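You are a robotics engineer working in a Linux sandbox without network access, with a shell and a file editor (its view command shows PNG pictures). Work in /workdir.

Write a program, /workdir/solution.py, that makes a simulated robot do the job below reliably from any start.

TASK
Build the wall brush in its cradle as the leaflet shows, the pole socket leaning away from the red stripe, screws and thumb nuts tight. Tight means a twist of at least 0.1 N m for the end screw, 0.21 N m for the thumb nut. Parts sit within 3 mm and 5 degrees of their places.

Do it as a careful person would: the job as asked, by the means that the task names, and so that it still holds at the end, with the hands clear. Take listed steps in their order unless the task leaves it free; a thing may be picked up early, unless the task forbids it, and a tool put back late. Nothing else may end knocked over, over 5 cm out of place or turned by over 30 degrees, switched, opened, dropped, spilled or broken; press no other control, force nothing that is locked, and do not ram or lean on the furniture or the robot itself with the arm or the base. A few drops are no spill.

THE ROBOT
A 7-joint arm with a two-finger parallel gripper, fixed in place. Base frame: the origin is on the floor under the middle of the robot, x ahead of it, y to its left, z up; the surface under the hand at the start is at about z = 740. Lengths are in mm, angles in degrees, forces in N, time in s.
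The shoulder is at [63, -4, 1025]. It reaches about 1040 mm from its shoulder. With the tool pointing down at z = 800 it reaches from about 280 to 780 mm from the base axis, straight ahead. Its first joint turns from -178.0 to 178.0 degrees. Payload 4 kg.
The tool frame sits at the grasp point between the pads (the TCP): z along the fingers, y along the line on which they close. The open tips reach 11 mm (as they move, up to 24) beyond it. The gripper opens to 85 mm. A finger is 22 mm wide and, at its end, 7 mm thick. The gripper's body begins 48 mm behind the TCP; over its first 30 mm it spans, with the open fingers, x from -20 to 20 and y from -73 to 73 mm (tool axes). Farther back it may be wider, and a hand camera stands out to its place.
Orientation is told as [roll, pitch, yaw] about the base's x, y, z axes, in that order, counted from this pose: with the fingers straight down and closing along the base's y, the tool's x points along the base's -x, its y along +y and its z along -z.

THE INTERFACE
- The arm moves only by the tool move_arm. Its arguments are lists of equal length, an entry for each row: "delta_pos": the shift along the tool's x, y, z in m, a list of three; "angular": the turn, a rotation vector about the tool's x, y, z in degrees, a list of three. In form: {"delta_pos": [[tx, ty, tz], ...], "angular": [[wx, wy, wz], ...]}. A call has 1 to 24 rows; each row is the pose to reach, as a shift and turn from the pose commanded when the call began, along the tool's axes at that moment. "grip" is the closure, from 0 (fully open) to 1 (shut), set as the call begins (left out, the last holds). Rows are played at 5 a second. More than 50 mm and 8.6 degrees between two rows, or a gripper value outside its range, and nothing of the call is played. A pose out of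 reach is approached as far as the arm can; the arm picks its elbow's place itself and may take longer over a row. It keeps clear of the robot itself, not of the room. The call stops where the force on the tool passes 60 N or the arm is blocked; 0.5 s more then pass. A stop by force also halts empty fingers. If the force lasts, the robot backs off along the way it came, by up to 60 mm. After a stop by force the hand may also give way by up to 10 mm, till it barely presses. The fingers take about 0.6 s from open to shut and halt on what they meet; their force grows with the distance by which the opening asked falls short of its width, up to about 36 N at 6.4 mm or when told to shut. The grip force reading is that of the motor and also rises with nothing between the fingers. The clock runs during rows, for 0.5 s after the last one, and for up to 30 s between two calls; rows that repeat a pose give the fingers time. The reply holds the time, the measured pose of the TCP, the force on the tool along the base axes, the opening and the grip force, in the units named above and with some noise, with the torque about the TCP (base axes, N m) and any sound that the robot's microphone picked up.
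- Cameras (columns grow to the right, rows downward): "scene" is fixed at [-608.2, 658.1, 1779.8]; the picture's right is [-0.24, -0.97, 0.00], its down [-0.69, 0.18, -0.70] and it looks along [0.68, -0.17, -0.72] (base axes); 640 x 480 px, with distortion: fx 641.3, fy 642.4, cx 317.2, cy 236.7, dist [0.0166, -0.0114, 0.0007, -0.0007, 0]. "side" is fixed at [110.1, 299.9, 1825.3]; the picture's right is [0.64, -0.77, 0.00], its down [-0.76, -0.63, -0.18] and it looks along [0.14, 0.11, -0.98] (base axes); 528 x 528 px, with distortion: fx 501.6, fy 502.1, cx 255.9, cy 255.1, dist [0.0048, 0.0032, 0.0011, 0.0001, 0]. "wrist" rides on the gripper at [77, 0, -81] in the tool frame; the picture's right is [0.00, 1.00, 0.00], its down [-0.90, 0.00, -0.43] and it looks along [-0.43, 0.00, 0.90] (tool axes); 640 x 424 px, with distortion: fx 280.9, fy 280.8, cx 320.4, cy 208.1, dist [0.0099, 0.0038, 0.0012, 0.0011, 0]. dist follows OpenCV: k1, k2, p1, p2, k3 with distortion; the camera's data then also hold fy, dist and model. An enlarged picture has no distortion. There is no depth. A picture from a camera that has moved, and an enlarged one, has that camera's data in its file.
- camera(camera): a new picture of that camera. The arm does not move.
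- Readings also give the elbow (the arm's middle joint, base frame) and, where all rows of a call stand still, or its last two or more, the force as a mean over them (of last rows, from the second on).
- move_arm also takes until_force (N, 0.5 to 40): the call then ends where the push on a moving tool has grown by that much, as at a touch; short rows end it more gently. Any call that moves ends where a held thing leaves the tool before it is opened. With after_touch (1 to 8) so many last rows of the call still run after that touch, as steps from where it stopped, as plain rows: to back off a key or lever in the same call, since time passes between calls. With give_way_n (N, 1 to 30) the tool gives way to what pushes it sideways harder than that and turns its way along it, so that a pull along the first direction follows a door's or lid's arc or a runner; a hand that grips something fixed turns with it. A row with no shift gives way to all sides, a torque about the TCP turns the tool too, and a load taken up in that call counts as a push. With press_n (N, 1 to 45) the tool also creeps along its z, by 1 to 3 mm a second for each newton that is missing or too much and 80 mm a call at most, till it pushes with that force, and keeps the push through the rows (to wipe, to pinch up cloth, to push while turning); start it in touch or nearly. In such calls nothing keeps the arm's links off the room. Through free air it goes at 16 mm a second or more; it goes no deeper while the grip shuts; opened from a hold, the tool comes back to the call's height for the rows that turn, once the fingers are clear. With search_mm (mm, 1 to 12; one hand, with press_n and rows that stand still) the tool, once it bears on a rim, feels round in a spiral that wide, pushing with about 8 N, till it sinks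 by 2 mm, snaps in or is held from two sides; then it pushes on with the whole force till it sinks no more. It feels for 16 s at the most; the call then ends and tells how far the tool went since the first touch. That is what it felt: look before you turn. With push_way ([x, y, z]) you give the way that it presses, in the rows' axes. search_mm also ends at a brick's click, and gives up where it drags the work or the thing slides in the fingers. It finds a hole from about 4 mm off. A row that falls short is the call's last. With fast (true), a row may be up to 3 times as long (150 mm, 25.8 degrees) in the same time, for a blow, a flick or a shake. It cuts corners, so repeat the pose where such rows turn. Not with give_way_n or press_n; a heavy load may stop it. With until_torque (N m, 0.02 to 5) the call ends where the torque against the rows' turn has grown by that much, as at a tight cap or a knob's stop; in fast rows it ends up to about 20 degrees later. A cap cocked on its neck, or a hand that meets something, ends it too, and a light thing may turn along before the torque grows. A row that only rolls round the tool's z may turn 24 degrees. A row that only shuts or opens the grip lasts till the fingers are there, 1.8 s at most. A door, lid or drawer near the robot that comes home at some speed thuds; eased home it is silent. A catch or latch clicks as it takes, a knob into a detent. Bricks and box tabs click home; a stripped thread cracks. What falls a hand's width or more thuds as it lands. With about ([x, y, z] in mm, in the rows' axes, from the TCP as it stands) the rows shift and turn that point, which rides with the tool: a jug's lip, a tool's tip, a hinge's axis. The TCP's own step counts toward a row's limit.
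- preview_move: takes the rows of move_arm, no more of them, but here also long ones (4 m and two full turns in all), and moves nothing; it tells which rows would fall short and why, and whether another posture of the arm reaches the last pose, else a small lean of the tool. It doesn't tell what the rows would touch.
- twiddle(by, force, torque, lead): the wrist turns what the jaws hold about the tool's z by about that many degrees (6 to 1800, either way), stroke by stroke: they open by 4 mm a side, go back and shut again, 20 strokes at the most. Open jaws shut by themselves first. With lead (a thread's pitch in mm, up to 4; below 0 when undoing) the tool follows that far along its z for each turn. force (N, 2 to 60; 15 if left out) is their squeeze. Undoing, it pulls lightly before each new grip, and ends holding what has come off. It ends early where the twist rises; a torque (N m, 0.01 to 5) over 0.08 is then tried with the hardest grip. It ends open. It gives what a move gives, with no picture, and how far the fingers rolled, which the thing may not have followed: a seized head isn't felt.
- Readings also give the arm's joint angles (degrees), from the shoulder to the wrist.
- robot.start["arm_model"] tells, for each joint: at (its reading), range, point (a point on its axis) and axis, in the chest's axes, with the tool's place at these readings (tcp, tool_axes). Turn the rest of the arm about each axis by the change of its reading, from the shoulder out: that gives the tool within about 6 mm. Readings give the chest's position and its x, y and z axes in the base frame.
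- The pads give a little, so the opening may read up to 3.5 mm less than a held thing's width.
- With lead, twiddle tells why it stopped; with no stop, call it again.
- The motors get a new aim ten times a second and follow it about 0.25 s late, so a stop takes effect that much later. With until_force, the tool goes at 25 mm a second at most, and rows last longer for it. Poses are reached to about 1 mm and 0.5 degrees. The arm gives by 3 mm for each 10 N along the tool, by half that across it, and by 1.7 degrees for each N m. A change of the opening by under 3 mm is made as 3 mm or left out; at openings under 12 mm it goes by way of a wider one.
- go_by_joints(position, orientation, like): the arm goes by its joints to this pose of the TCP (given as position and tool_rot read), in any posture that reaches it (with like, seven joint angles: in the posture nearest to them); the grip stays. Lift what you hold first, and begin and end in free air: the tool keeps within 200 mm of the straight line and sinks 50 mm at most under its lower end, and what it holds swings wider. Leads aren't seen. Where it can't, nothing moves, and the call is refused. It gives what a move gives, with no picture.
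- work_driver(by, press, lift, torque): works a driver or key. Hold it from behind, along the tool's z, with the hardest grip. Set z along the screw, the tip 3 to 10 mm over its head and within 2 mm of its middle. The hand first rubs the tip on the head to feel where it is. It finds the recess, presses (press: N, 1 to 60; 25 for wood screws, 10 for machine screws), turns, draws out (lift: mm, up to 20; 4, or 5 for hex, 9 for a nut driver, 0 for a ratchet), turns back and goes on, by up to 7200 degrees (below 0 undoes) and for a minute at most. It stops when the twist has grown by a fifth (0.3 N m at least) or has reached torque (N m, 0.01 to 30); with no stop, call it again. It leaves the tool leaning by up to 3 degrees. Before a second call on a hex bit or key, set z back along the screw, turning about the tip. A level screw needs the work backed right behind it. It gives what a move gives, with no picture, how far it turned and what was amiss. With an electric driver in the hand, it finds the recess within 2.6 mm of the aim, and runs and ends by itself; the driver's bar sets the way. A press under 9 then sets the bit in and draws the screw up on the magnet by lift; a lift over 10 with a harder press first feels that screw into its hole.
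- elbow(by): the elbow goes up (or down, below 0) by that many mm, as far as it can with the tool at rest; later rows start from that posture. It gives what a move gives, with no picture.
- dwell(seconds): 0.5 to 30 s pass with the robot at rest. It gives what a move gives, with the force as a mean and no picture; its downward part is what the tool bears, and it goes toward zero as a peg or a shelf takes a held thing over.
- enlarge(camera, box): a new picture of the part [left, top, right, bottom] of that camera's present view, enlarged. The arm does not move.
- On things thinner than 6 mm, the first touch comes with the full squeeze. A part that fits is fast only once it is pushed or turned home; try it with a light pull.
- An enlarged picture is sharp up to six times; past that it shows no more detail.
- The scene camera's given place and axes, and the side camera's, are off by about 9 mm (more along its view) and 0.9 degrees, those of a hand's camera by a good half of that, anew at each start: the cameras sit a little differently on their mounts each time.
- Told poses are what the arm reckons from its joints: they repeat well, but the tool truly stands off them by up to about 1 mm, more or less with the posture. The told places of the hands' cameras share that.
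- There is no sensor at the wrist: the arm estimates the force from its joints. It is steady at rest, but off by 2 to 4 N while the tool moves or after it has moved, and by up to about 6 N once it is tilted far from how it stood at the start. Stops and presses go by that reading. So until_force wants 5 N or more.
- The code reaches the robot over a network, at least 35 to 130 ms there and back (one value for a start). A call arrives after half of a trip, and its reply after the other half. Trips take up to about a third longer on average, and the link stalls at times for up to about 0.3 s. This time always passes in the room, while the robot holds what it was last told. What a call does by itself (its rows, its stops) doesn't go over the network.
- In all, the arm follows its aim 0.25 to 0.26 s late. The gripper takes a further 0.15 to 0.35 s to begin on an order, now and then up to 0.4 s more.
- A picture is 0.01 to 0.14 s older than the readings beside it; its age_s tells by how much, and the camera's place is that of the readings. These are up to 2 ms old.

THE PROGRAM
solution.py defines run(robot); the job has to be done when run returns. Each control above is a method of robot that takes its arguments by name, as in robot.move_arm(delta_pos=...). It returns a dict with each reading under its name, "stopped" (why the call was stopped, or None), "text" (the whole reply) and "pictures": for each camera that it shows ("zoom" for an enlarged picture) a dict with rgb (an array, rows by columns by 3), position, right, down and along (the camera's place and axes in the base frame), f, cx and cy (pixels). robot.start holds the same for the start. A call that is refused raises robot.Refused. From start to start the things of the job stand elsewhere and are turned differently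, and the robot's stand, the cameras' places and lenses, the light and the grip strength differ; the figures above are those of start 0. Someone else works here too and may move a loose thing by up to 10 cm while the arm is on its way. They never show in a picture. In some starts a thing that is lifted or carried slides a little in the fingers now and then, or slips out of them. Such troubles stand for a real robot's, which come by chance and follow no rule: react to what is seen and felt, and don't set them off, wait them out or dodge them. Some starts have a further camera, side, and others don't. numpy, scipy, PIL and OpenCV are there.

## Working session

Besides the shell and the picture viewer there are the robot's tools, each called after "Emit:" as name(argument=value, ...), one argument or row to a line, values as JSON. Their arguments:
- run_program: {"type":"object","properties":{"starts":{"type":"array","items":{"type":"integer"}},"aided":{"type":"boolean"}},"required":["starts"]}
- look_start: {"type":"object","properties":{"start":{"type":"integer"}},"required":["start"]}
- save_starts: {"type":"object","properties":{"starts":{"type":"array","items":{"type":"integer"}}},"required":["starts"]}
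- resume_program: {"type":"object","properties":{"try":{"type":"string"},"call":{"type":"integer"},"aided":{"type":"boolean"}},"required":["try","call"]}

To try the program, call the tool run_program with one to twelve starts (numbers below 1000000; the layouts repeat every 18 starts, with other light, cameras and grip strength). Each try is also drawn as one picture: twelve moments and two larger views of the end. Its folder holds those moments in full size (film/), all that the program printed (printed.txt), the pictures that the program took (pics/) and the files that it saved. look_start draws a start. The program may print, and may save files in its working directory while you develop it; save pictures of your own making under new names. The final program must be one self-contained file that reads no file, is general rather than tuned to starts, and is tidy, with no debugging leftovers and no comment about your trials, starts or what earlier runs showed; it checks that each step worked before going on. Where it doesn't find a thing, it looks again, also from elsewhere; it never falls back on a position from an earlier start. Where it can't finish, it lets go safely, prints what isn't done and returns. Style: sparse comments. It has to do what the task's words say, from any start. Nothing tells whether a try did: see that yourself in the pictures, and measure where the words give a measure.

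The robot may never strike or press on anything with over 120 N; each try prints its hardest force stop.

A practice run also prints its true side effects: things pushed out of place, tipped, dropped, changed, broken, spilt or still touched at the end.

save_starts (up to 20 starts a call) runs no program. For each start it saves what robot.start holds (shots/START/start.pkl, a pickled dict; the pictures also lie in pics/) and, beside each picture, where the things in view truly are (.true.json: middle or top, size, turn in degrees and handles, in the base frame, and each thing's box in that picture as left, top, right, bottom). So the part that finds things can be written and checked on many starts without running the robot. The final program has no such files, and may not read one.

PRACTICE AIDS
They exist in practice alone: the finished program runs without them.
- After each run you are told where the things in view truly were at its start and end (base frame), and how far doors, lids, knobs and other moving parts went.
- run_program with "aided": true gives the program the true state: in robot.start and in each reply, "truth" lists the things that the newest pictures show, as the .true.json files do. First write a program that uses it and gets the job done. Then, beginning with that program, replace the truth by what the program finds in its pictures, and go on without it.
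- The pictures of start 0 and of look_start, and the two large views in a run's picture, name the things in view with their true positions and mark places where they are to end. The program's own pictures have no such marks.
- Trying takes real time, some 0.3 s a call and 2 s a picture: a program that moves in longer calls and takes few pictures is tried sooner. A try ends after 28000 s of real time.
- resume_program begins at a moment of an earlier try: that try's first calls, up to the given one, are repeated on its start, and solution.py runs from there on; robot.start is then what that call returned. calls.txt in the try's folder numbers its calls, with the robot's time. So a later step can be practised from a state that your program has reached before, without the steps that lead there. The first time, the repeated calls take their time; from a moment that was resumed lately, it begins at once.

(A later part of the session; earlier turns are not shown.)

```bash
cd /workdir; cat dev/p6*.py dev/p7*.py
```

```text
# ---------------------------------------------------------------- the chart of the table

TABLE_TOP, TALLEST = 740.0, 280.0
SURVEYS = [(560, -90), (620, 90), (500, -90)]
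STOCK = {TOOL_BLOCK: 1, DRIVER: 1, BACK: 1, FRAME: 1, SOCKET: 1, YELLOW: 1, WHITE: 2, REST: 1, BLACK: 2,
         SCREW_BLOCK: 1, NUT: 2, SCREW: 2}
DRIVER_HOLE = shift(z=6)


class Thing:
    def __init__(self, shape, pose, built=False):
        self.shape, self.pose, self.built = shape, pose, built

    @property
    def boxes(self):
        return placed(self.pose, self.shape.boxes)

    @property
    def place(self):
        return self.pose[:3, 3]


def boxes_of(things):
    return [item for thing in things for item in thing.boxes]


def find_cradle(plan, views):
    """The red stripe that has the cradle's plate beside it."""
    def plated(pose):
        return Plan(pose @ shift(y=8), (110, 25), 4).paint(
            views, 8, lambda view: tinted(view.colours, 'dark') | tinted(view.colours, 'blue')).mean()

    found = plan.match(CRADLE, views, 3)
    found += [(score, pose @ shift(y=-68) @ turn(z=180)) for score, pose in found]
    score, pose = max(found, key=lambda item: item[0] + plated(item[1]))
    if score < 0.25:
        raise Trouble('the cradle was not seen')
    return pose


def find_leaflet(cradle, views):
    plan = Plan(cradle @ shift(y=250), (420, 150), 4)
    allowed = (np.abs(plan.xs) < 200) & (np.abs(plan.ys) < 110)[:, None]
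    return plan.match(LEAFLET, views, 1, allowed, np.arange(-35, 35, 1.5))[0][1]


def find_table(cradle, views):
    """The outline of the table top."""
    plan = Plan(cradle, (750, 450), 5)
    brown = plan.paint(views, 0, lambda view: tinted(view.colours, 'table')) > 0.5
    labels = ndimage.label(ndimage.binary_closing(ndimage.binary_opening(brown), iterations=2))[0]
    largest = labels == np.bincount(labels[labels > 0], minlength=1).argmax()
    return hull(plan.points(0)[largest])


def steepest(views, point, count=3):
    seen = [view for view in views if view.inside(view.project(point), 8)
            and not hidden(view.camera[:3, 3], point[None], view.hand())[0]]
    return sorted(seen, key=lambda view: unit(point - view.camera[:3, 3])[2])[:count]


def handle_missing(hole, views):
    """Whether the views show that no screwdriver stands in this hole."""
    handle = apply(hole, [[0, 0, z] for z in (95, 110, 125, 140)])
    red = [tinted(sample(view.colours, view.project(handle)), 'red').mean() for view in steepest(views, handle[2])]
    return bool(red) and np.mean(red) < 0.5


def socket_seen(pose, view):
    """The pixels that a socket at this pose accounts for, less those that speak against it."""
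    mask = np.zeros(view.open.shape, np.uint8)
    for solid in SOCKET_SOLIDS:
        cv2.fillConvexPoly(mask, hull(np.clip(view.project(apply(pose, solid)), -2e4, 2e4)).astype(np.int32), 1)
    return ((tinted(view.colours, 'steel') - 0.6) * view.open * mask).sum()


def best_of(fits):
    return max(fits, key=lambda found: found[1])


def refine(shape, pose, views, veils=()):
    """The pose of a loose thing near this one, and a mark from 0 to 1 for how well it is seen there."""
    views = steepest(views, apply(pose, [0, 0, shape.top]))
    if not views:
        return pose, 0.0
    if shape is SCREW:
        cell = max(0.8 / scale_at(views[0], pose[:3, 3]), 0.3)
        plan = Plan(pose, (27, 21), cell)
        allowed = np.hypot(plan.xs, plan.ys[:, None]) < 7
        score, pose = plan.match(SCREW, views, 1, allowed, np.r_[-24:25:4, 156:205:4])[0]
        if cell < 0.4:
            pose, mark = best_of(snug(SCREW, pose @ turn(z=angle), views[0], (5, 3, 0, 0, 0, 14)) for angle in (0, 180))
            return pose, min(2 * score, 1.6 * mark)
        return pose, score
    if shape is UPRIGHT:
        return snug(shape, pose, views[0], (4, 4, 0, 0, 0, 0))
    wide = (9, 7, 5, 2.5, 1, 0.6)
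    if isinstance(shape, Fallen):
        return best_of(fit(shape, pose @ turn(z=angle), views, TIPPED, wide, veils)
                       for angle in range(0, shape.period or 1, 90))
    if shape is FRAME:
        return fit(shape, pose, views, LEANING, wide, veils)
    if shape is SOCKET:
        pose = max(pose, pose @ turn(z=180), key=lambda side: sum(socket_seen(side, view) for view in views))
    flat = fit(shape, pose, views, veils=veils)
    if shape is BACK and flat[1] < 0.5:
        return best_of([flat, fit(shape, pose, views, LEANING, wide, veils)])
    return flat


def states(kind):
    """The ways in which this kind of part can rest on the table."""
    return kind.fallen if kind is DRIVER else [kind] + kind.fallen


def spot(shape, plan, views, others, table, count):
    """The likeliest places of this kind of thing, as (mark, pose), best first."""
    points = plan.points(3)
    in_the_way = [thing for thing in others if not (shape is FRAME and thing.shape in (CRADLE, REST))
                  and not (shape is REST and thing.shape is FRAME)]
    allowed = (inset(table, points) > -4) & (distance(points, boxes_of(in_the_way)) > min(shape.radius / 2, 9))
    found = []
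    for score, pose in plan.match(shape, views, count, allowed, raised=10.0 * (shape is FRAME)):
        if score > 0.1:
            pose, share = refine(shape, pose, views, boxes_of(others))
            found.append(((score + share) / 2, pose))
    found.sort(key=lambda item: -item[0])
    return [item for i, item in enumerate(found) if all(gap(item[1], better[1])[0] > 12 for better in found[:i])]


# ---------------------------------------------------------------- looking about

def surround(point, radius):
    return np.asarray(point) + radius * np.r_[np.eye(3)[:2], -np.eye(3)[:2]]


class Bench:
    """Knows what stands where, moves the hand between these things and looks for them."""

    def __init__(self, robot):
        self.arm = Arm(robot)
        self.eye = Eye(self.arm)
        self.things, self.lost, self.cradle, self.outline = [], [], None, None
        self.level, self.unknown = TABLE_TOP, TALLEST
        self.held, self.in_hand, self.sought = None, None, None
        self.arcs = itertools.islice(itertools.cycle(SURVEYS), 7)

    def others(self, *without):
        return [thing for thing in self.things if thing is not self.held and thing not in without]

    def obstacles(self, *without, sunk=0.0):
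        return boxes_of(self.others(*without)) + [box(3000, 3000, (0, self.level + self.unknown - sunk))]

    @contextlib.contextmanager
    def wary(self, height):
        """Keeps the hand clear of unknown things of this height."""
        before, self.unknown = self.unknown, height
        try:
            yield
        finally:
            self.unknown = before

    def bulk(self):
        """Points on the hand and on what it holds."""
        points = np.r_[finger_points(round(self.arm.opening)), BODY_POINTS]
        if self.held:
            points = np.r_[points, skin(placed(self.in_hand, self.held.shape.boxes), 14)]
        return points

    def travel(self, goal):
        self.arm.travel(goal, self.bulk(), self.obstacles())

    def view_of(self, shape, pose, margin=10.0):
        corners = skin(placed(pose, [(centre, half + margin) for centre, half in shape.boxes]), 40)
        return self.eye.look(corners)

    def vantage(self, point, away, skip=0):
        """A free pose from which the camera looks steeply down on the point."""
        arm, sight = self.arm, apply(turn(y=-18), UP)
        outward, now = bearing(point - arm.shoulder), yaw_and_lean(arm.pose)[0]
        choices = []
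        for spin, out, side in itertools.product(range(-120, 121, 30), range(0, 50, 8), (-12, 0, 12)):
            yaw, lean = outward - 180 + spin, polar(out, outward) + polar(side, outward + 90)
            pose = tool_pose((0, 0, 0), yaw, lean)
            pose[:3, 3] = point - apply(pose, self.eye.mount[:3, 3] + away * sight)
            slant = np.degrees(np.arccos(-(pose[:3, :3] @ sight)[2]))
            choices.append((slant + 0.3 * norm(lean) + 0.06 * abs(wrap(yaw - now)), pose))
        poses = np.array([pose for _, pose in sorted(choices, key=lambda choice: choice[0])])
        points, boxes = self.bulk(), self.obstacles()
        free = (pose for pose in poses[arm.slack(poses) > 3] if arm.clearance(pose, points, boxes)[0] > 25)
        for pose in itertools.islice(free, skip, None):
            return pose
        raise Trouble('there is no place to look from')

    def survey(self, radius=560.0, side=-90.0):
        """Pictures of the whole table, taken along an arc."""
        arm, views = self.arm, []
        bearings = self.middle + np.linspace(-42, 58, 7) * -np.sign(side)
        if abs(wrap(bearing(arm.pose[:3, 3] - arm.shoulder) - bearings[0])) > 50:
            bearings = bearings[::-1]
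        for angle in bearings:
            pose = tool_pose([*(arm.shoulder[:2] + polar(radius, angle)), self.level + 340], angle + side)
            self.travel(pose)
            views.append(self.eye.look(apply(pose, [[160, -350, 340], [160, 350, 340], [-200, 0, 340]])))
        return views

    def get_bearings(self):
        """Finds the cradle, calibrates the camera on its stripe and charts the table."""
        arm, scene = self.arm, self.arm.robot.start['pictures']['scene']
        rgb, camera = scene['rgb'].astype(float), camera_pose(scene)
        rows, cols = np.nonzero((rgb[..., 2] > 1.5 * rgb[..., 0]) & (rgb[..., 2] > 40))
        rays = np.c_[cols - scene['cx'], rows - scene['cy'], np.full(len(rows), scene['f'])] @ camera[:3, :3].T
        blue = camera[:3, 3] + rays * ((self.level + 15 - camera[2, 3]) / rays[:, 2:]) - arm.shoulder
        blue = blue[norm(blue[:, :2]) < 950]
        self.middle = bearing(np.median(blue, 0) if len(blue) > 50 else arm.pose[:3, 3] - arm.shoulder)
        arm.line(shift(z=max(self.level + 350 - arm.pose[2, 3], 1)) @ arm.pose)
        arm.raise_elbow()
        arm.mend_posture()
        for radius, side in SURVEYS:
            self.things, self.unknown, self.eye.error = [], TALLEST, np.eye(4)
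            views = self.survey(radius, side)
            self.eye.balance_on(views)
            plan = Plan(shift(*arm.shoulder[:2], self.level) @ turn(z=self.middle - 90) @ shift(y=560), (600, 380), 3)
            try:
                cradle = find_cradle(plan, views)
                self.things = [Thing(LEAFLET, find_leaflet(cradle, views)),
                               Thing(DRIVER, plan.match(DRIVER, views)[0][1])]
                self.unknown = 100.0
                cradle = self.calibrate(cradle)
            except Trouble as trouble:
                print(f'{trouble}; looking again')
                continue
            self.cradle, self.level = Thing(CRADLE, cradle, built=True), cradle[2, 3]
            self.things, self.unknown = [self.cradle], 0.0
            self.chart(views, first=True)
            return self.loose(DRIVER)
        raise Trouble('the cradle was not found')

    def calibrate(self, cradle):
        stripe, views = apply(cradle, [0, -34, 8]), []
        facing = bearing(stripe - self.arm.shoulder) - 180
        for spin, x, y, height in [(135, 0, 0, 160), (90, 0, -140, 160), (90, 0, 140, 160), (45, 0, 0, 160),
                                   (0, -110, 0, 130), (-45, 0, 0, 160), (-90, 0, 0, 260), (-135, 0, 0, 160)]:
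            pose = tool_pose(stripe, facing + spin) @ shift(-x, -y, -height)
            if self.arm.slack(pose)[0] > 1 and self.arm.clearance(pose, self.bulk(), self.obstacles())[0] > 15:
                self.travel(pose)
                views.append(self.eye.look(apply(cradle, [[x, y, 8] for x in (-125, 125) for y in (-60, 45)])))
        guesses = np.random.default_rng(0).normal(0, [3, 3, 4, 0.3, 0.3, 0, 5, 5, 0, 0, 0, 0.5], (12, 12))
        (self.eye.error, cradle), share = best_of(fit_stripe(self.eye, views, cradle, guess) for guess in guesses)
        note('calibrated', untwist(self.eye.error), untwist(cradle), share, len(views))  #dev
        if share < 0.88 or len(views) < 4:
            raise Trouble('the stripe was not seen well')
        return cradle

    def count(self, kind):
        return sum(thing.shape.kind is kind for thing in self.things)

    def misses(self, kind, pose):
        """How often this kind of thing was sought here in vain."""
        return sum(lost.shape.kind is kind and gap(lost.pose, pose)[0] < 25 for lost in self.lost)

    def chart(self, views, first=False):
        """Replaces what is known of the loose things by what these pictures show."""
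        cradle = self.cradle.pose
        self.outline = find_table(cradle, views)
        self.things = [thing for thing in self.things if thing.built or thing is self.held]
        self.things.append(Thing(LEAFLET, find_leaflet(cradle, views)))
        for kind, count in STOCK.items():
            if kind is DRIVER and self.count(TOOL_BLOCK) and not self.count(DRIVER):
                hole = self.loose(TOOL_BLOCK).pose @ DRIVER_HOLE
                if first or not handle_missing(hole, views):
                    self.things.append(Thing(DRIVER, hole))
            for shape in states(kind):
                missing = count - self.count(kind)
                if missing > 0 and (shape is kind or not first):
                    plan = Plan(cradle @ shift(y=-20), (620, 330), 3 if shape.radius > 20 else 2)
                    found = spot(shape, plan, views, self.others(), self.outline, missing + 3)
                    note('chart', shape.name, [round(mark, 2) for mark, _ in found], *[err(shape, pose) for _, pose in found[:missing]])  #dev
                    found = sorted(((mark - 0.15 * self.misses(kind, pose), pose) for mark, pose in found),
                                   key=lambda item: -item[0])
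                    least = 0.12 if shape is SCREW else 0.4 if shape is kind else 0.5
                    self.things += [Thing(shape, pose) for mark, pose in found[:missing] if mark > least]

    def chart_anew(self, reason):
        arc = next(self.arcs, None)
        if not arc:
            raise Trouble(reason)
        with self.wary(200):
            self.chart(self.survey(*arc))

    def loose(self, kind):
        """The nearest thing of this kind that is not built in yet."""
        while not (found := [thing for thing in self.things if thing.shape.kind is kind and not thing.built]):
            self.chart_anew(f'no {kind.name} was found')
        return min(found, key=lambda thing: norm(thing.place - self.cradle.place))

    def sight(self, thing):
        """Looks at a loose thing from here; True if it is about where it was thought to be."""
        if thing.shape is DRIVER:
            return self.sight_driver(thing)
        view = self.view_of(thing.shape, thing.pose)
        pose, mark = refine(thing.shape, thing.pose, [view], boxes_of(self.others(thing)))
        note('sight', thing.shape.name, mark, untwist(inv(thing.pose) @ pose), err(thing.shape, pose), show=(view, thing.shape, pose))  #dev
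        if mark > 0.45:
            thing.pose = pose
        return mark > 0.45

    def sight_driver(self, driver):
        """Looks at the tool block; True if the screwdriver stands in it."""
        if not self.sight(self.loose(TOOL_BLOCK)):
            return False
        driver.pose = self.loose(TOOL_BLOCK).pose @ DRIVER_HOLE
        view = self.eye.look(apply(driver.pose, lathe((84, 50), (190, 50))))
        pose, share = fit(DRIVER, driver.pose, [view], (1, 1, 1, 1.5, 1.5, 0.02), (8, 5, 2, 1))
        note('standing', share, untwist(inv(driver.pose) @ pose), err(DRIVER, pose), show=(view, DRIVER, pose))  #dev
        return share > 0.25

    def recognise(self, kind, middle, reach, view, count, least):
        """The things of this kind within reach of the middle, upright or fallen, that get the least mark or more."""
        found = []
        for shape in states(kind):
            plan = Plan(shift(*middle[:2], self.level), [reach + shape.radius] * 2, np.clip(shape.radius / 12, 1.5, 3))
            found += [(mark + 0.08 * (shape is kind), Thing(shape, pose))
                      for mark, pose in spot(shape, plan, [view], self.others(), self.outline, count)]
        found.sort(key=lambda item: -item[0])
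        note('recognise', [(round(mark, 2), states(kind).index(thing.shape), thing.place[:2].round()) for mark, thing in found[:4]], show=found and (view, found[0][1].shape, found[0][1].pose))  #dev
        return [thing for mark, thing in found if mark > least]

    def look_down(self, point, away, radius, unknown, skip=0):
        """A picture from above, the hand keeping clear of unknown things of this height."""
        with self.wary(unknown):
            self.travel(self.vantage(point, away, skip))
        return self.eye.look(surround(point, radius))

    def search(self, thing):
        """Looks round the place from which a thing has gone; it is forgotten if it is not there."""
        kind, middle = thing.shape.kind, np.r_[thing.place[:2], self.level]
        away, unknown = {DRIVER: (440, 200), TOOL_BLOCK: (440, 100)}.get(kind, (340, 100))
        self.things.remove(thing)
        for skip in (0, 9):
            view = self.look_down(middle, away, 140 + kind.radius, unknown, skip)
            for found in self.recognise(kind, middle, 145, view, 4, 0.28 if kind is SCREW else 0.55)[:2]:
                if kind.fallen:
                    radius = found.shape.radius
                    near = self.look_down(found.place, 190 + 1.5 * radius, 20 + 1.7 * radius, 50)
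                    found = next(iter(self.recognise(kind, found.place, 25, near, 1, 0.53)), None)
                if found:
                    thing.shape, thing.pose = found.shape, found.pose
                    return self.things.append(thing)
        self.lost.append(thing)
```

```bash
cd /workdir; cat dev/p8*.py
```

```text
# ---------------------------------------------------------------- grasps

Grasp = collections.namedtuple('Grasp', 'pose width cost final spare', defaults=[16])


def pinch(width, floor, spin, lean, x=0.0, roll=0.0):
    """The tool's pose in a part's frame, with the lowest corner of the fingers at the height of floor."""
    rise = np.abs(np.sin(np.radians([lean, roll]))) @ [11, width / 2 + 7.5]
    return shift(x, 0, floor + rise) @ turn(z=spin) @ turn(x=roll) @ turn(y=lean) @ TOOL_DOWN @ shift(z=-fingertip(width))


@functools.lru_cache(None)
def grasps(shape):
    """Ways to hold a part; those that are not final only serve to fetch it nearer."""
    def tilted(lean):
        return abs(lean) * (1 if lean > 0 else 1.6)

    if isinstance(shape, Fallen):
        return list(righting_pinches(shape))
    if shape in (FRAME, BACK):
        return [Grasp(pinch(50, 1 if roll else 2, spin, lean, x, roll), 50, tilted(lean) + abs(x) / 3 + 4 * abs(roll), not roll)
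                for spin in (0, 180) for lean in range(-24, 33, 4) for x in (0, -12, 12, -24, 24, -40, 40)
                for roll in (0, -3, 3, -6, 6, -9, 9) if (shape is FRAME or abs(x) < 30) and not (roll and x % 24)]
    if shape is SOCKET:
        return [Grasp(TUBE @ shift(z=66) @ turn(z=spin) @ turn(y=lean) @ TOOL_DOWN, 30,
                      0.3 * abs(wrap(spin - 90, 180)) + 0.3 * tilted(lean)
                      + 0.5 * slope(TUBE @ turn(z=spin) @ turn(y=lean)), True)
                for spin in range(0, 360, 15) for lean in range(-45, 46, 5)]
    if shape is NUT:
        return [Grasp(pinch(28, 6, spin, lean), 28, tilted(lean), lean == 0)
                for spin in range(0, 360, 15) for lean in (0, 6, 12, 18, 26, 34, -8, -16)]
    if shape is SCREW:
        return [screw_pinch(spin, lean, offset) for spin in range(0, 360, 90) for lean in range(-36, 37, 4)
                for offset in (0, -8.5, 8.5) if offset * lean <= 70]
    if shape is UPRIGHT:
        return [Grasp(pinch(11, 16, spin, lean), 11, tilted(lean), True)
                for spin in range(0, 360, 15) for lean in range(-14, 29, 7)]
    if shape is DRIVER:
        return [Grasp(shift(z=154) @ turn(z=spin) @ TOOL_DOWN, 28, 0, True) for spin in range(0, 360, 60)]
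    return [Grasp(pinch(46 if spin % 180 else 36, 39.5, spin, lean), 46 if spin % 180 else 36, tilted(lean),
                  spin % 180 == 0 and -16 <= lean <= 28)
            for spin in range(0, 360, 90) for lean in range(-28, 41, 4)]


def screw_pinch(spin, lean, offset):
    """By the head, or else end to end; the more the pads lean, the nearer their low corner takes it."""
    width, along = (26, 13) if spin % 180 else (11, 22.7)
    pose, point = pinch(width, 0.6, spin, lean), apply(SCREW_AXIS, [0, 0, along])
    corner = offset or -np.sign(lean) * max(11 - 3 / max(abs(np.sin(np.radians(lean))), 0.1), 0)
    level = pose[:3, 0] * [1, 1, 0]
    pose = shift(*level * (apply(inv(pose), point)[0] - corner) / (level @ level)) @ pose
    final = spin == 180 and -32 <= lean <= -8 and not offset
    return Grasp(pose, width, abs(lean + 20) if final else abs(lean) + 25 * (width > 11) + 2 * abs(offset), final)


def righting_pinches(shape):
    """Pinches on a fallen part; with the final ones the hand clears the table after the part is turned up, too."""
    def clear(pose):
        return apply(pose, finger_points(shape.width))[:, 2].min() > 0.4 and apply(pose, BODY_POINTS)[:, 2].min() > 9

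    for spin, lean in itertools.product((90, 270), range(-64, 65, 4)):
        pose = shift(*shape.spot) @ turn(z=spin) @ turn(y=lean) @ TOOL_DOWN @ shift(z=6 - fingertip(shape.width))
        after = slope(shape.righted @ pose @ TOOL_DOWN)
        final = after < 66 and clear(shape.righted @ pose)
        if clear(pose):
            yield Grasp(pose, shape.width, max(abs(lean), after * final) / 2 + 8 * (lean < 0), final)


def turned(shape, pose):
    """The poses of a part that are as good as this one."""
    if shape is SCREW:
        return [pose @ SCREW_AXIS @ turn(z=angle) @ inv(SCREW_AXIS) for angle in range(0, 360, 10)]
    return [pose @ turn(z=angle) for angle in range(0, 360, shape.period or 15)]


def alike(shape, pose, like):
    return min(turned(shape, pose), key=lambda other: gap(other, like)[1])


def drawn_back(shape, tool):
    """The tool's pose with the fingers clear of the part."""
    return tool @ shift(z=-{SOCKET: 58, DRIVER: 66}.get(shape, 42))


# ---------------------------------------------------------------- taking and putting

class Handler(Bench):
    """Takes things up and puts them down."""

    def room(self, poses, opening, boxes):
        """The fingers' clearance, or that of the body of the hand less a margin."""
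        return min(self.arm.clearance(poses, finger_points(opening), boxes).min(),
                   self.arm.clearance(poses, BODY_POINTS, boxes).min() - 5)

    def pickings(self, thing, pose, choices):
        """Those grasps that the arm can make on the thing at this pose, each with a cost."""
        arm, boxes = self.arm, self.obstacles(thing, sunk=10)
        tools = np.array([[pose @ grasp.pose, drawn_back(thing.shape, pose @ grasp.pose)] for grasp in choices])
        slack = arm.slack(tools).reshape(-1, 2).min(1)
        out = []
        for i in sorted(np.flatnonzero(slack > 2), key=lambda i: choices[i].cost)[:260]:
            for spare in (16, 8):
                room = self.room([tools[i, 0], tools[i, 0] @ shift(z=-20), tools[i, 1]], choices[i].width + spare, boxes)
                if room > 1:
                    cost = choices[i].cost + 3 * max(8 - room, 0) + max(10 - slack[i], 0) + 2 * (16 - spare)
                    out.append((cost, choices[i]._replace(spare=spare)))
                if not -4 < room <= 1:
                    break
            if len(out) >= 70:
                break
        return out

    def choose(self, pickings, targets, boxes, limit=160):
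        """The best grasp and target, as (cost, grasp, target), or None."""
        pairs = [(cost, grasp, target) for cost, grasp in pickings for target in targets]
        if not pairs:
            return None
        tools = np.array([target @ grasp.pose for _, grasp, target in pairs])
        slack = np.minimum(self.arm.slack(tools), self.arm.slack(shift(z=45) @ tools))
        costs = np.array([pair[0] for pair in pairs]) + 0.7 * np.maximum(20 - slack, 0)
        best = None
        for i in [i for i in np.argsort(costs) if slack[i] > 3][:limit]:
            if best and costs[i] > best[0]:
                break
            _, grasp, target = pairs[i]
            room = self.room([tools[i], shift(z=45) @ tools[i]], round(grasp.width) + 12, boxes)
            cost = costs[i] + 2 * max(14 - room, 0)
            if room > 2 and (not best or cost < best[0]):
                best = cost, grasp, target
        return best

    def free_places(self, thing, shape):
        """Lists of poses in which the thing, as this shape, can be left within easy reach, the best first."""
        if shape is DRIVER:
            hole = self.loose(TOOL_BLOCK).pose @ DRIVER_HOLE
            yield from ([hole], turned(DRIVER, hole))
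            return
        points = Plan(self.cradle.pose, (460, 260), 20).points(0).reshape(-1, 3)
        boxes, cloud, small = boxes_of(self.others(thing)), skin(shape.boxes, 12), min(shape.radius, 30)
        room = np.min([distance(points + UP * z, boxes) for z in (5, 45, 90)] + [inset(self.outline, points)], 0)
        cost = (np.maximum(small + 50 - room, 0) * 4 + np.abs(norm((points - self.arm.shoulder)[:, :2]) - 560)
                + 0.25 * norm(points - thing.place))
        tried = [np.zeros(3)]
        for point in points[[i for i in np.argsort(cost) if room[i] > small + 12]]:
            poses = [shift(*point) @ turn(z=yaw) for yaw in range(0, 360, 20)] * bool(norm(tried - point).min() > 25)
            poses = [pose for pose in poses if distance(apply(pose, cloud), boxes).min() > 12
                     and inset(self.outline, apply(pose, cloud)).min() > 0]
            if poses:
                tried.append(point)
                yield poses

    def plan(self, thing, targets):
        """A grasp, where to go with it, and whether that is a target or first a place on the table."""
        shape, choices = thing.shape, grasps(thing.shape)
        finals = sorted((grasp for grasp in choices if grasp.final), key=lambda grasp: grasp.cost)
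        if isinstance(shape, Fallen):
            stands = itertools.islice(self.free_places(thing, shape.following), 5)
            targets = [place @ shape.righted for places in stands for place in places]
            beyond = self.obstacles(thing, sunk=16)
        else:
            targets = [target @ inv(shape.rest) for target in targets]
            beneath = [other for other in self.things if other.built and other.shape is not SOCKET]
            beyond = self.obstacles(thing, *([] if shape.kind in (SCREW, DRIVER) else beneath))
        direct = self.choose(self.pickings(thing, thing.pose, finals), targets, beyond)
        note('plan', shape.name, direct and (round(direct[0]), direct[1].spare, untwist(direct[1].pose @ TOOL_DOWN)))  #dev
        pickings = [] if shape is DRIVER or (direct and direct[0] < 60) else self.pickings(thing, thing.pose, choices)
        for places in itertools.islice(self.free_places(thing, shape), 0 if not pickings else 4 if direct else 20):
            options = []
            for place in places:
                first = self.choose(pickings, [place], self.obstacles(thing, sunk=16), 12)
                then = first and self.choose(self.pickings(thing, place, finals[:30]), targets, beyond)
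                if then and (not direct or then[0] < direct[0] - 20):
                    options.append((first[0] + 2 * then[0], first[1], place))
            if options:
                return min(options, key=lambda option: option[0])[1:] + (False,)
        if direct:
            return direct[1], direct[2], True
        raise Trouble(f'the {shape.name} cannot be reached')

    def take(self, kind, targets):
        """Grips a loose part so that it can go to one of the targets, and returns that target."""
        for _ in range(12):
            target = self.go_for(self.loose(kind), targets)
            if self.held:
                return target
        raise Trouble(f'the {kind.name} could not be taken')

    def go_for(self, thing, targets):
        """Takes the thing, or else does what must come first: finds it anew, fetches it nearer or sets it up."""
        shape, planned, self.sought = thing.shape, thing.pose, thing
        grasp, target, direct = self.plan(thing, targets)
        if abs(self.arm.asked - grasp.width - grasp.spare) > 1:
            self.arm.grip(grasp.width + grasp.spare)
        self.travel(drawn_back(shape, planned @ grasp.pose))
        if not self.sight(thing):
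            self.search(thing)
        elif np.less(gap(planned, thing.pose), (6, 12)).all():
            self.pick(thing, grasp)
            if shape is UPRIGHT:
                thing.shape, self.in_hand, target = SCREW, self.in_hand @ shape.rest, target @ shape.rest
            self.check_hold()
            if not direct:
                self.set_down(target)
            elif isinstance(shape, Fallen):
                thing.shape, self.in_hand = shape.following, self.in_hand @ inv(shape.righted)
                self.set_down(target @ inv(shape.righted))
        return target

    def pick(self, thing, grasp):
        arm, goal = self.arm, thing.pose @ grasp.pose
        arm.line(drawn_back(thing.shape, goal) @ shift(z=8))
        if arm.line(goal, step=4, until_force=9):
            raise Trouble(f'the fingers met something at the {thing.shape.name}')
        if gap(arm.pose, goal)[0] > 0.7:
            arm.settle(goal, 0.5)
        arm.grip(0)
        note('pick', thing.shape.name, arm.opening, arm.reply['gripper_force'], arm.force, untwist(inv(goal) @ arm.pose))  #dev
        if not -4.5 < arm.opening - grasp.width < (4 if thing.shape.kind is DRIVER else 2):
            arm.grip(grasp.width + grasp.spare)
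            raise Trouble(f'the fingers did not close on the {thing.shape.name}')
        askew = untwist(inv(goal) @ arm.pose) * [1, 0, 1, 0, 1, 0]
        self.held, self.in_hand, arm.load = thing, inv(grasp.pose @ twist(askew)), arm.opening
        arm.line(arm.within_reach(shift(z=82 if thing.shape is DRIVER else 14) @ arm.pose), step=6)

    def tool_for(self, pose):
        return pose @ inv(self.in_hand)

    def check_hold(self):
        """Measures how the part sits in the fingers."""
        shape = self.held.shape
        if shape is not DRIVER and not isinstance(shape, Fallen):
            pose, mark = self.held_screw() if shape is SCREW else self.held_face()
            if mark < 0.3:
                raise Trouble(f'the {shape.name} is not seen in the fingers')
            self.in_hand = pose

    def held_face(self):
        shape = self.held.shape
        view = self.view_of(shape, self.arm.pose @ self.in_hand, 6)
        pose, share = fit(shape, self.in_hand, [view], (1.5, 1.5, 0.5, 0.5, 0.5, 1), held=True)
        loose, better = fit(shape, self.in_hand, [view], (5, 5, 5, 8, 8, 8), (9, 7, 4, 2, 1, 0.6), held=True)
        note('hold', shape.name, share, untwist(inv(self.in_hand) @ pose), better, untwist(inv(self.in_hand) @ loose), err(shape, self.arm.pose @ pose), show=(view, shape, view.tool @ pose))  #dev
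        return (loose, better) if better > share + 0.2 else (pose, share)

    def held_screw(self):
        view = self.eye.look(surround((self.arm.pose @ self.in_hand)[:3, 3], 25))
        pose, mark = snug(SCREW, view.tool @ self.in_hand, view, (1.5, 1.2, 0.5, 0, 1.5, 5))
        note('outline', mark, untwist(inv(view.tool @ self.in_hand) @ pose), err(SCREW, pose), show=(view, SCREW, pose))  #dev
        return inv(view.tool) @ pose, mark

    def gauge_driver(self, spot):
        """Touches a flat spot with the bit to learn how far it reaches."""
        arm = self.arm
        touching = shift(*spot - (arm.pose @ self.in_hand)[:3, 3]) @ arm.pose
        arm.line(shift(z=32) @ touching)
        if not arm.line(shift(z=-14) @ touching, step=1.5, until_force=7):
            raise Trouble('the bit touched nothing')
        self.in_hand[2, 3] += (arm.pose @ self.in_hand)[2, 3] - spot[2]
        arm.line(shift(z=24) @ arm.pose)
        self.sight_bit()

    def sight_bit(self):
        """Measures how the screwdriver leans in the fingers."""
        for reach in (2.5, 14):
            view = self.eye.look(surround((self.arm.pose @ self.in_hand)[:3, 3], 18 + reach))
            bit, mark = snug(BIT, view.tool @ self.in_hand, view, (reach, reach, 0, 0, 0, 12))
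            note('bit', mark, untwist(inv(view.tool @ self.in_hand) @ bit), 'tip', (inv(view.tool) @ bit)[:3, 3], err(DRIVER, bit), show=(view, BIT, bit))  #dev
            if mark > 0.42:
                x, y = (inv(view.tool @ self.in_hand) @ bit)[:2, 3]
                self.in_hand = self.in_hand @ shift(x, y) @ turn(*np.degrees(np.array([y, -x]) / self.in_hand[2, 3]))
                return

    def lower(self, target, force=8.0):
        """Sinks the part straight onto the target till it bears; returns how far it stays above."""
        arm, goal = self.arm, self.tool_for(target)
        height = arm.pose[2, 3] - goal[2, 3]
        steps = np.r_[np.arange(height - 3, 3, -3), np.arange(min(3, height - 0.5), -4, -0.8)]
        arm.play([shift(z=z) @ goal for z in steps], until_force=force)
        note('lower', self.held.shape.name, str(arm.reply['stopped'])[:30], arm.force, untwist(inv(target) @ arm.pose @ self.in_hand))  #dev
        return arm.pose[2, 3] - goal[2, 3]

    def feel_in(self, target, reach, press=10.0):
        """Feels round for the opening with the part bearing on its rim; returns how far it stays above."""
        arm = self.arm
        arm.play([arm.pose], rest=1, press_n=press, search_mm=reach, push_way=(-arm.pose[2, :3]).tolist())
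        note('feel', arm.reply['text'].replace('\n', ' | ')[:60], arm.reply['stopped'], arm.reply['text'][-300:].replace('\n', ' | '), arm.force, untwist(inv(target) @ arm.pose @ self.in_hand))  #dev
        return arm.pose[2, 3] - self.tool_for(target)[2, 3]

    def seat(self, target, height, within=1.8):
        """Brings the part home from this height above its place."""
        for reach in (3, 5):
            self.arm.settle(self.tool_for(shift(z=height) @ target))
            if self.lower(target) < within or self.feel_in(target, reach) < within:
                return
            self.arm.line(self.tool_for(shift(z=height + 6) @ target), step=8)
            self.check_hold()
        raise Trouble(f'the {self.held.shape.name} did not go home')

    def release(self, pose):
        arm, thing = self.arm, self.held
        thing.pose, self.held, self.sought = pose, None, None
        arm.grip(arm.opening + 12)
        arm.line(arm.within_reach(drawn_back(thing.shape, arm.pose)), step=10)
        return thing

    def set_down(self, place):
        """Puts the screwdriver into its block, or a part on the bare table."""
        if self.held.shape is DRIVER:
            return self.sheathe(place)
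        self.travel(self.arm.within_reach(self.tool_for(shift(z=22) @ place)))
        self.check_hold()
        self.arm.line(self.tool_for(shift(z=9) @ place))
        self.lower(place)
        return self.release(place)

    def sheathe(self, place):
        block = self.loose(TOOL_BLOCK)
        self.travel(self.tool_for(shift(z=96) @ place))
        spin = heading(inv(block.pose) @ place)
        if not self.sight(block):
            self.search(block)
            raise Trouble('the tool block has moved')
        self.gauge_driver(apply(block.pose, [20, 0, TOOL_BLOCK.top]))
        place = block.pose @ DRIVER_HOLE @ turn(z=spin)
        self.seat(place, 70, 6)
        driver = self.release(place)
        if not self.sight(driver):
            self.sought = driver
            raise Trouble('the screwdriver does not stand in its block')
        return driver

    def put_away(self):
        thing = self.held
        picking = [(0, Grasp(inv(self.in_hand), self.arm.opening, 0, False))]
        for places in self.free_places(thing, thing.shape):
            choice = self.choose(picking, places, self.obstacles(thing, sunk=16))
            if choice:
                return self.set_down(choice[2])
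        raise Trouble(f'there is no room to put the {thing.shape.name} down')

    def recover(self):
        """Frees the hand after a step that went wrong, and looks again at the part that it was after."""
        arm, thing, self.sought = self.arm, self.held or self.sought, None
        if self.held and arm.load is None:
            self.held, thing.pose = None, shift(*(arm.pose @ self.in_hand)[:2, 3], self.level)
            arm.grip(40)
        else:
            arm.line(arm.within_reach(shift(z=45) @ arm.pose if self.held else arm.pose @ shift(z=-45)), step=8)
        if arm.bumped and self.cradle:
            arm.bumped = False
            self.chart_anew('the way is barred')
        if self.held:
            self.put_away()
        elif thing in self.things and not thing.built:
            self.search(thing)
```

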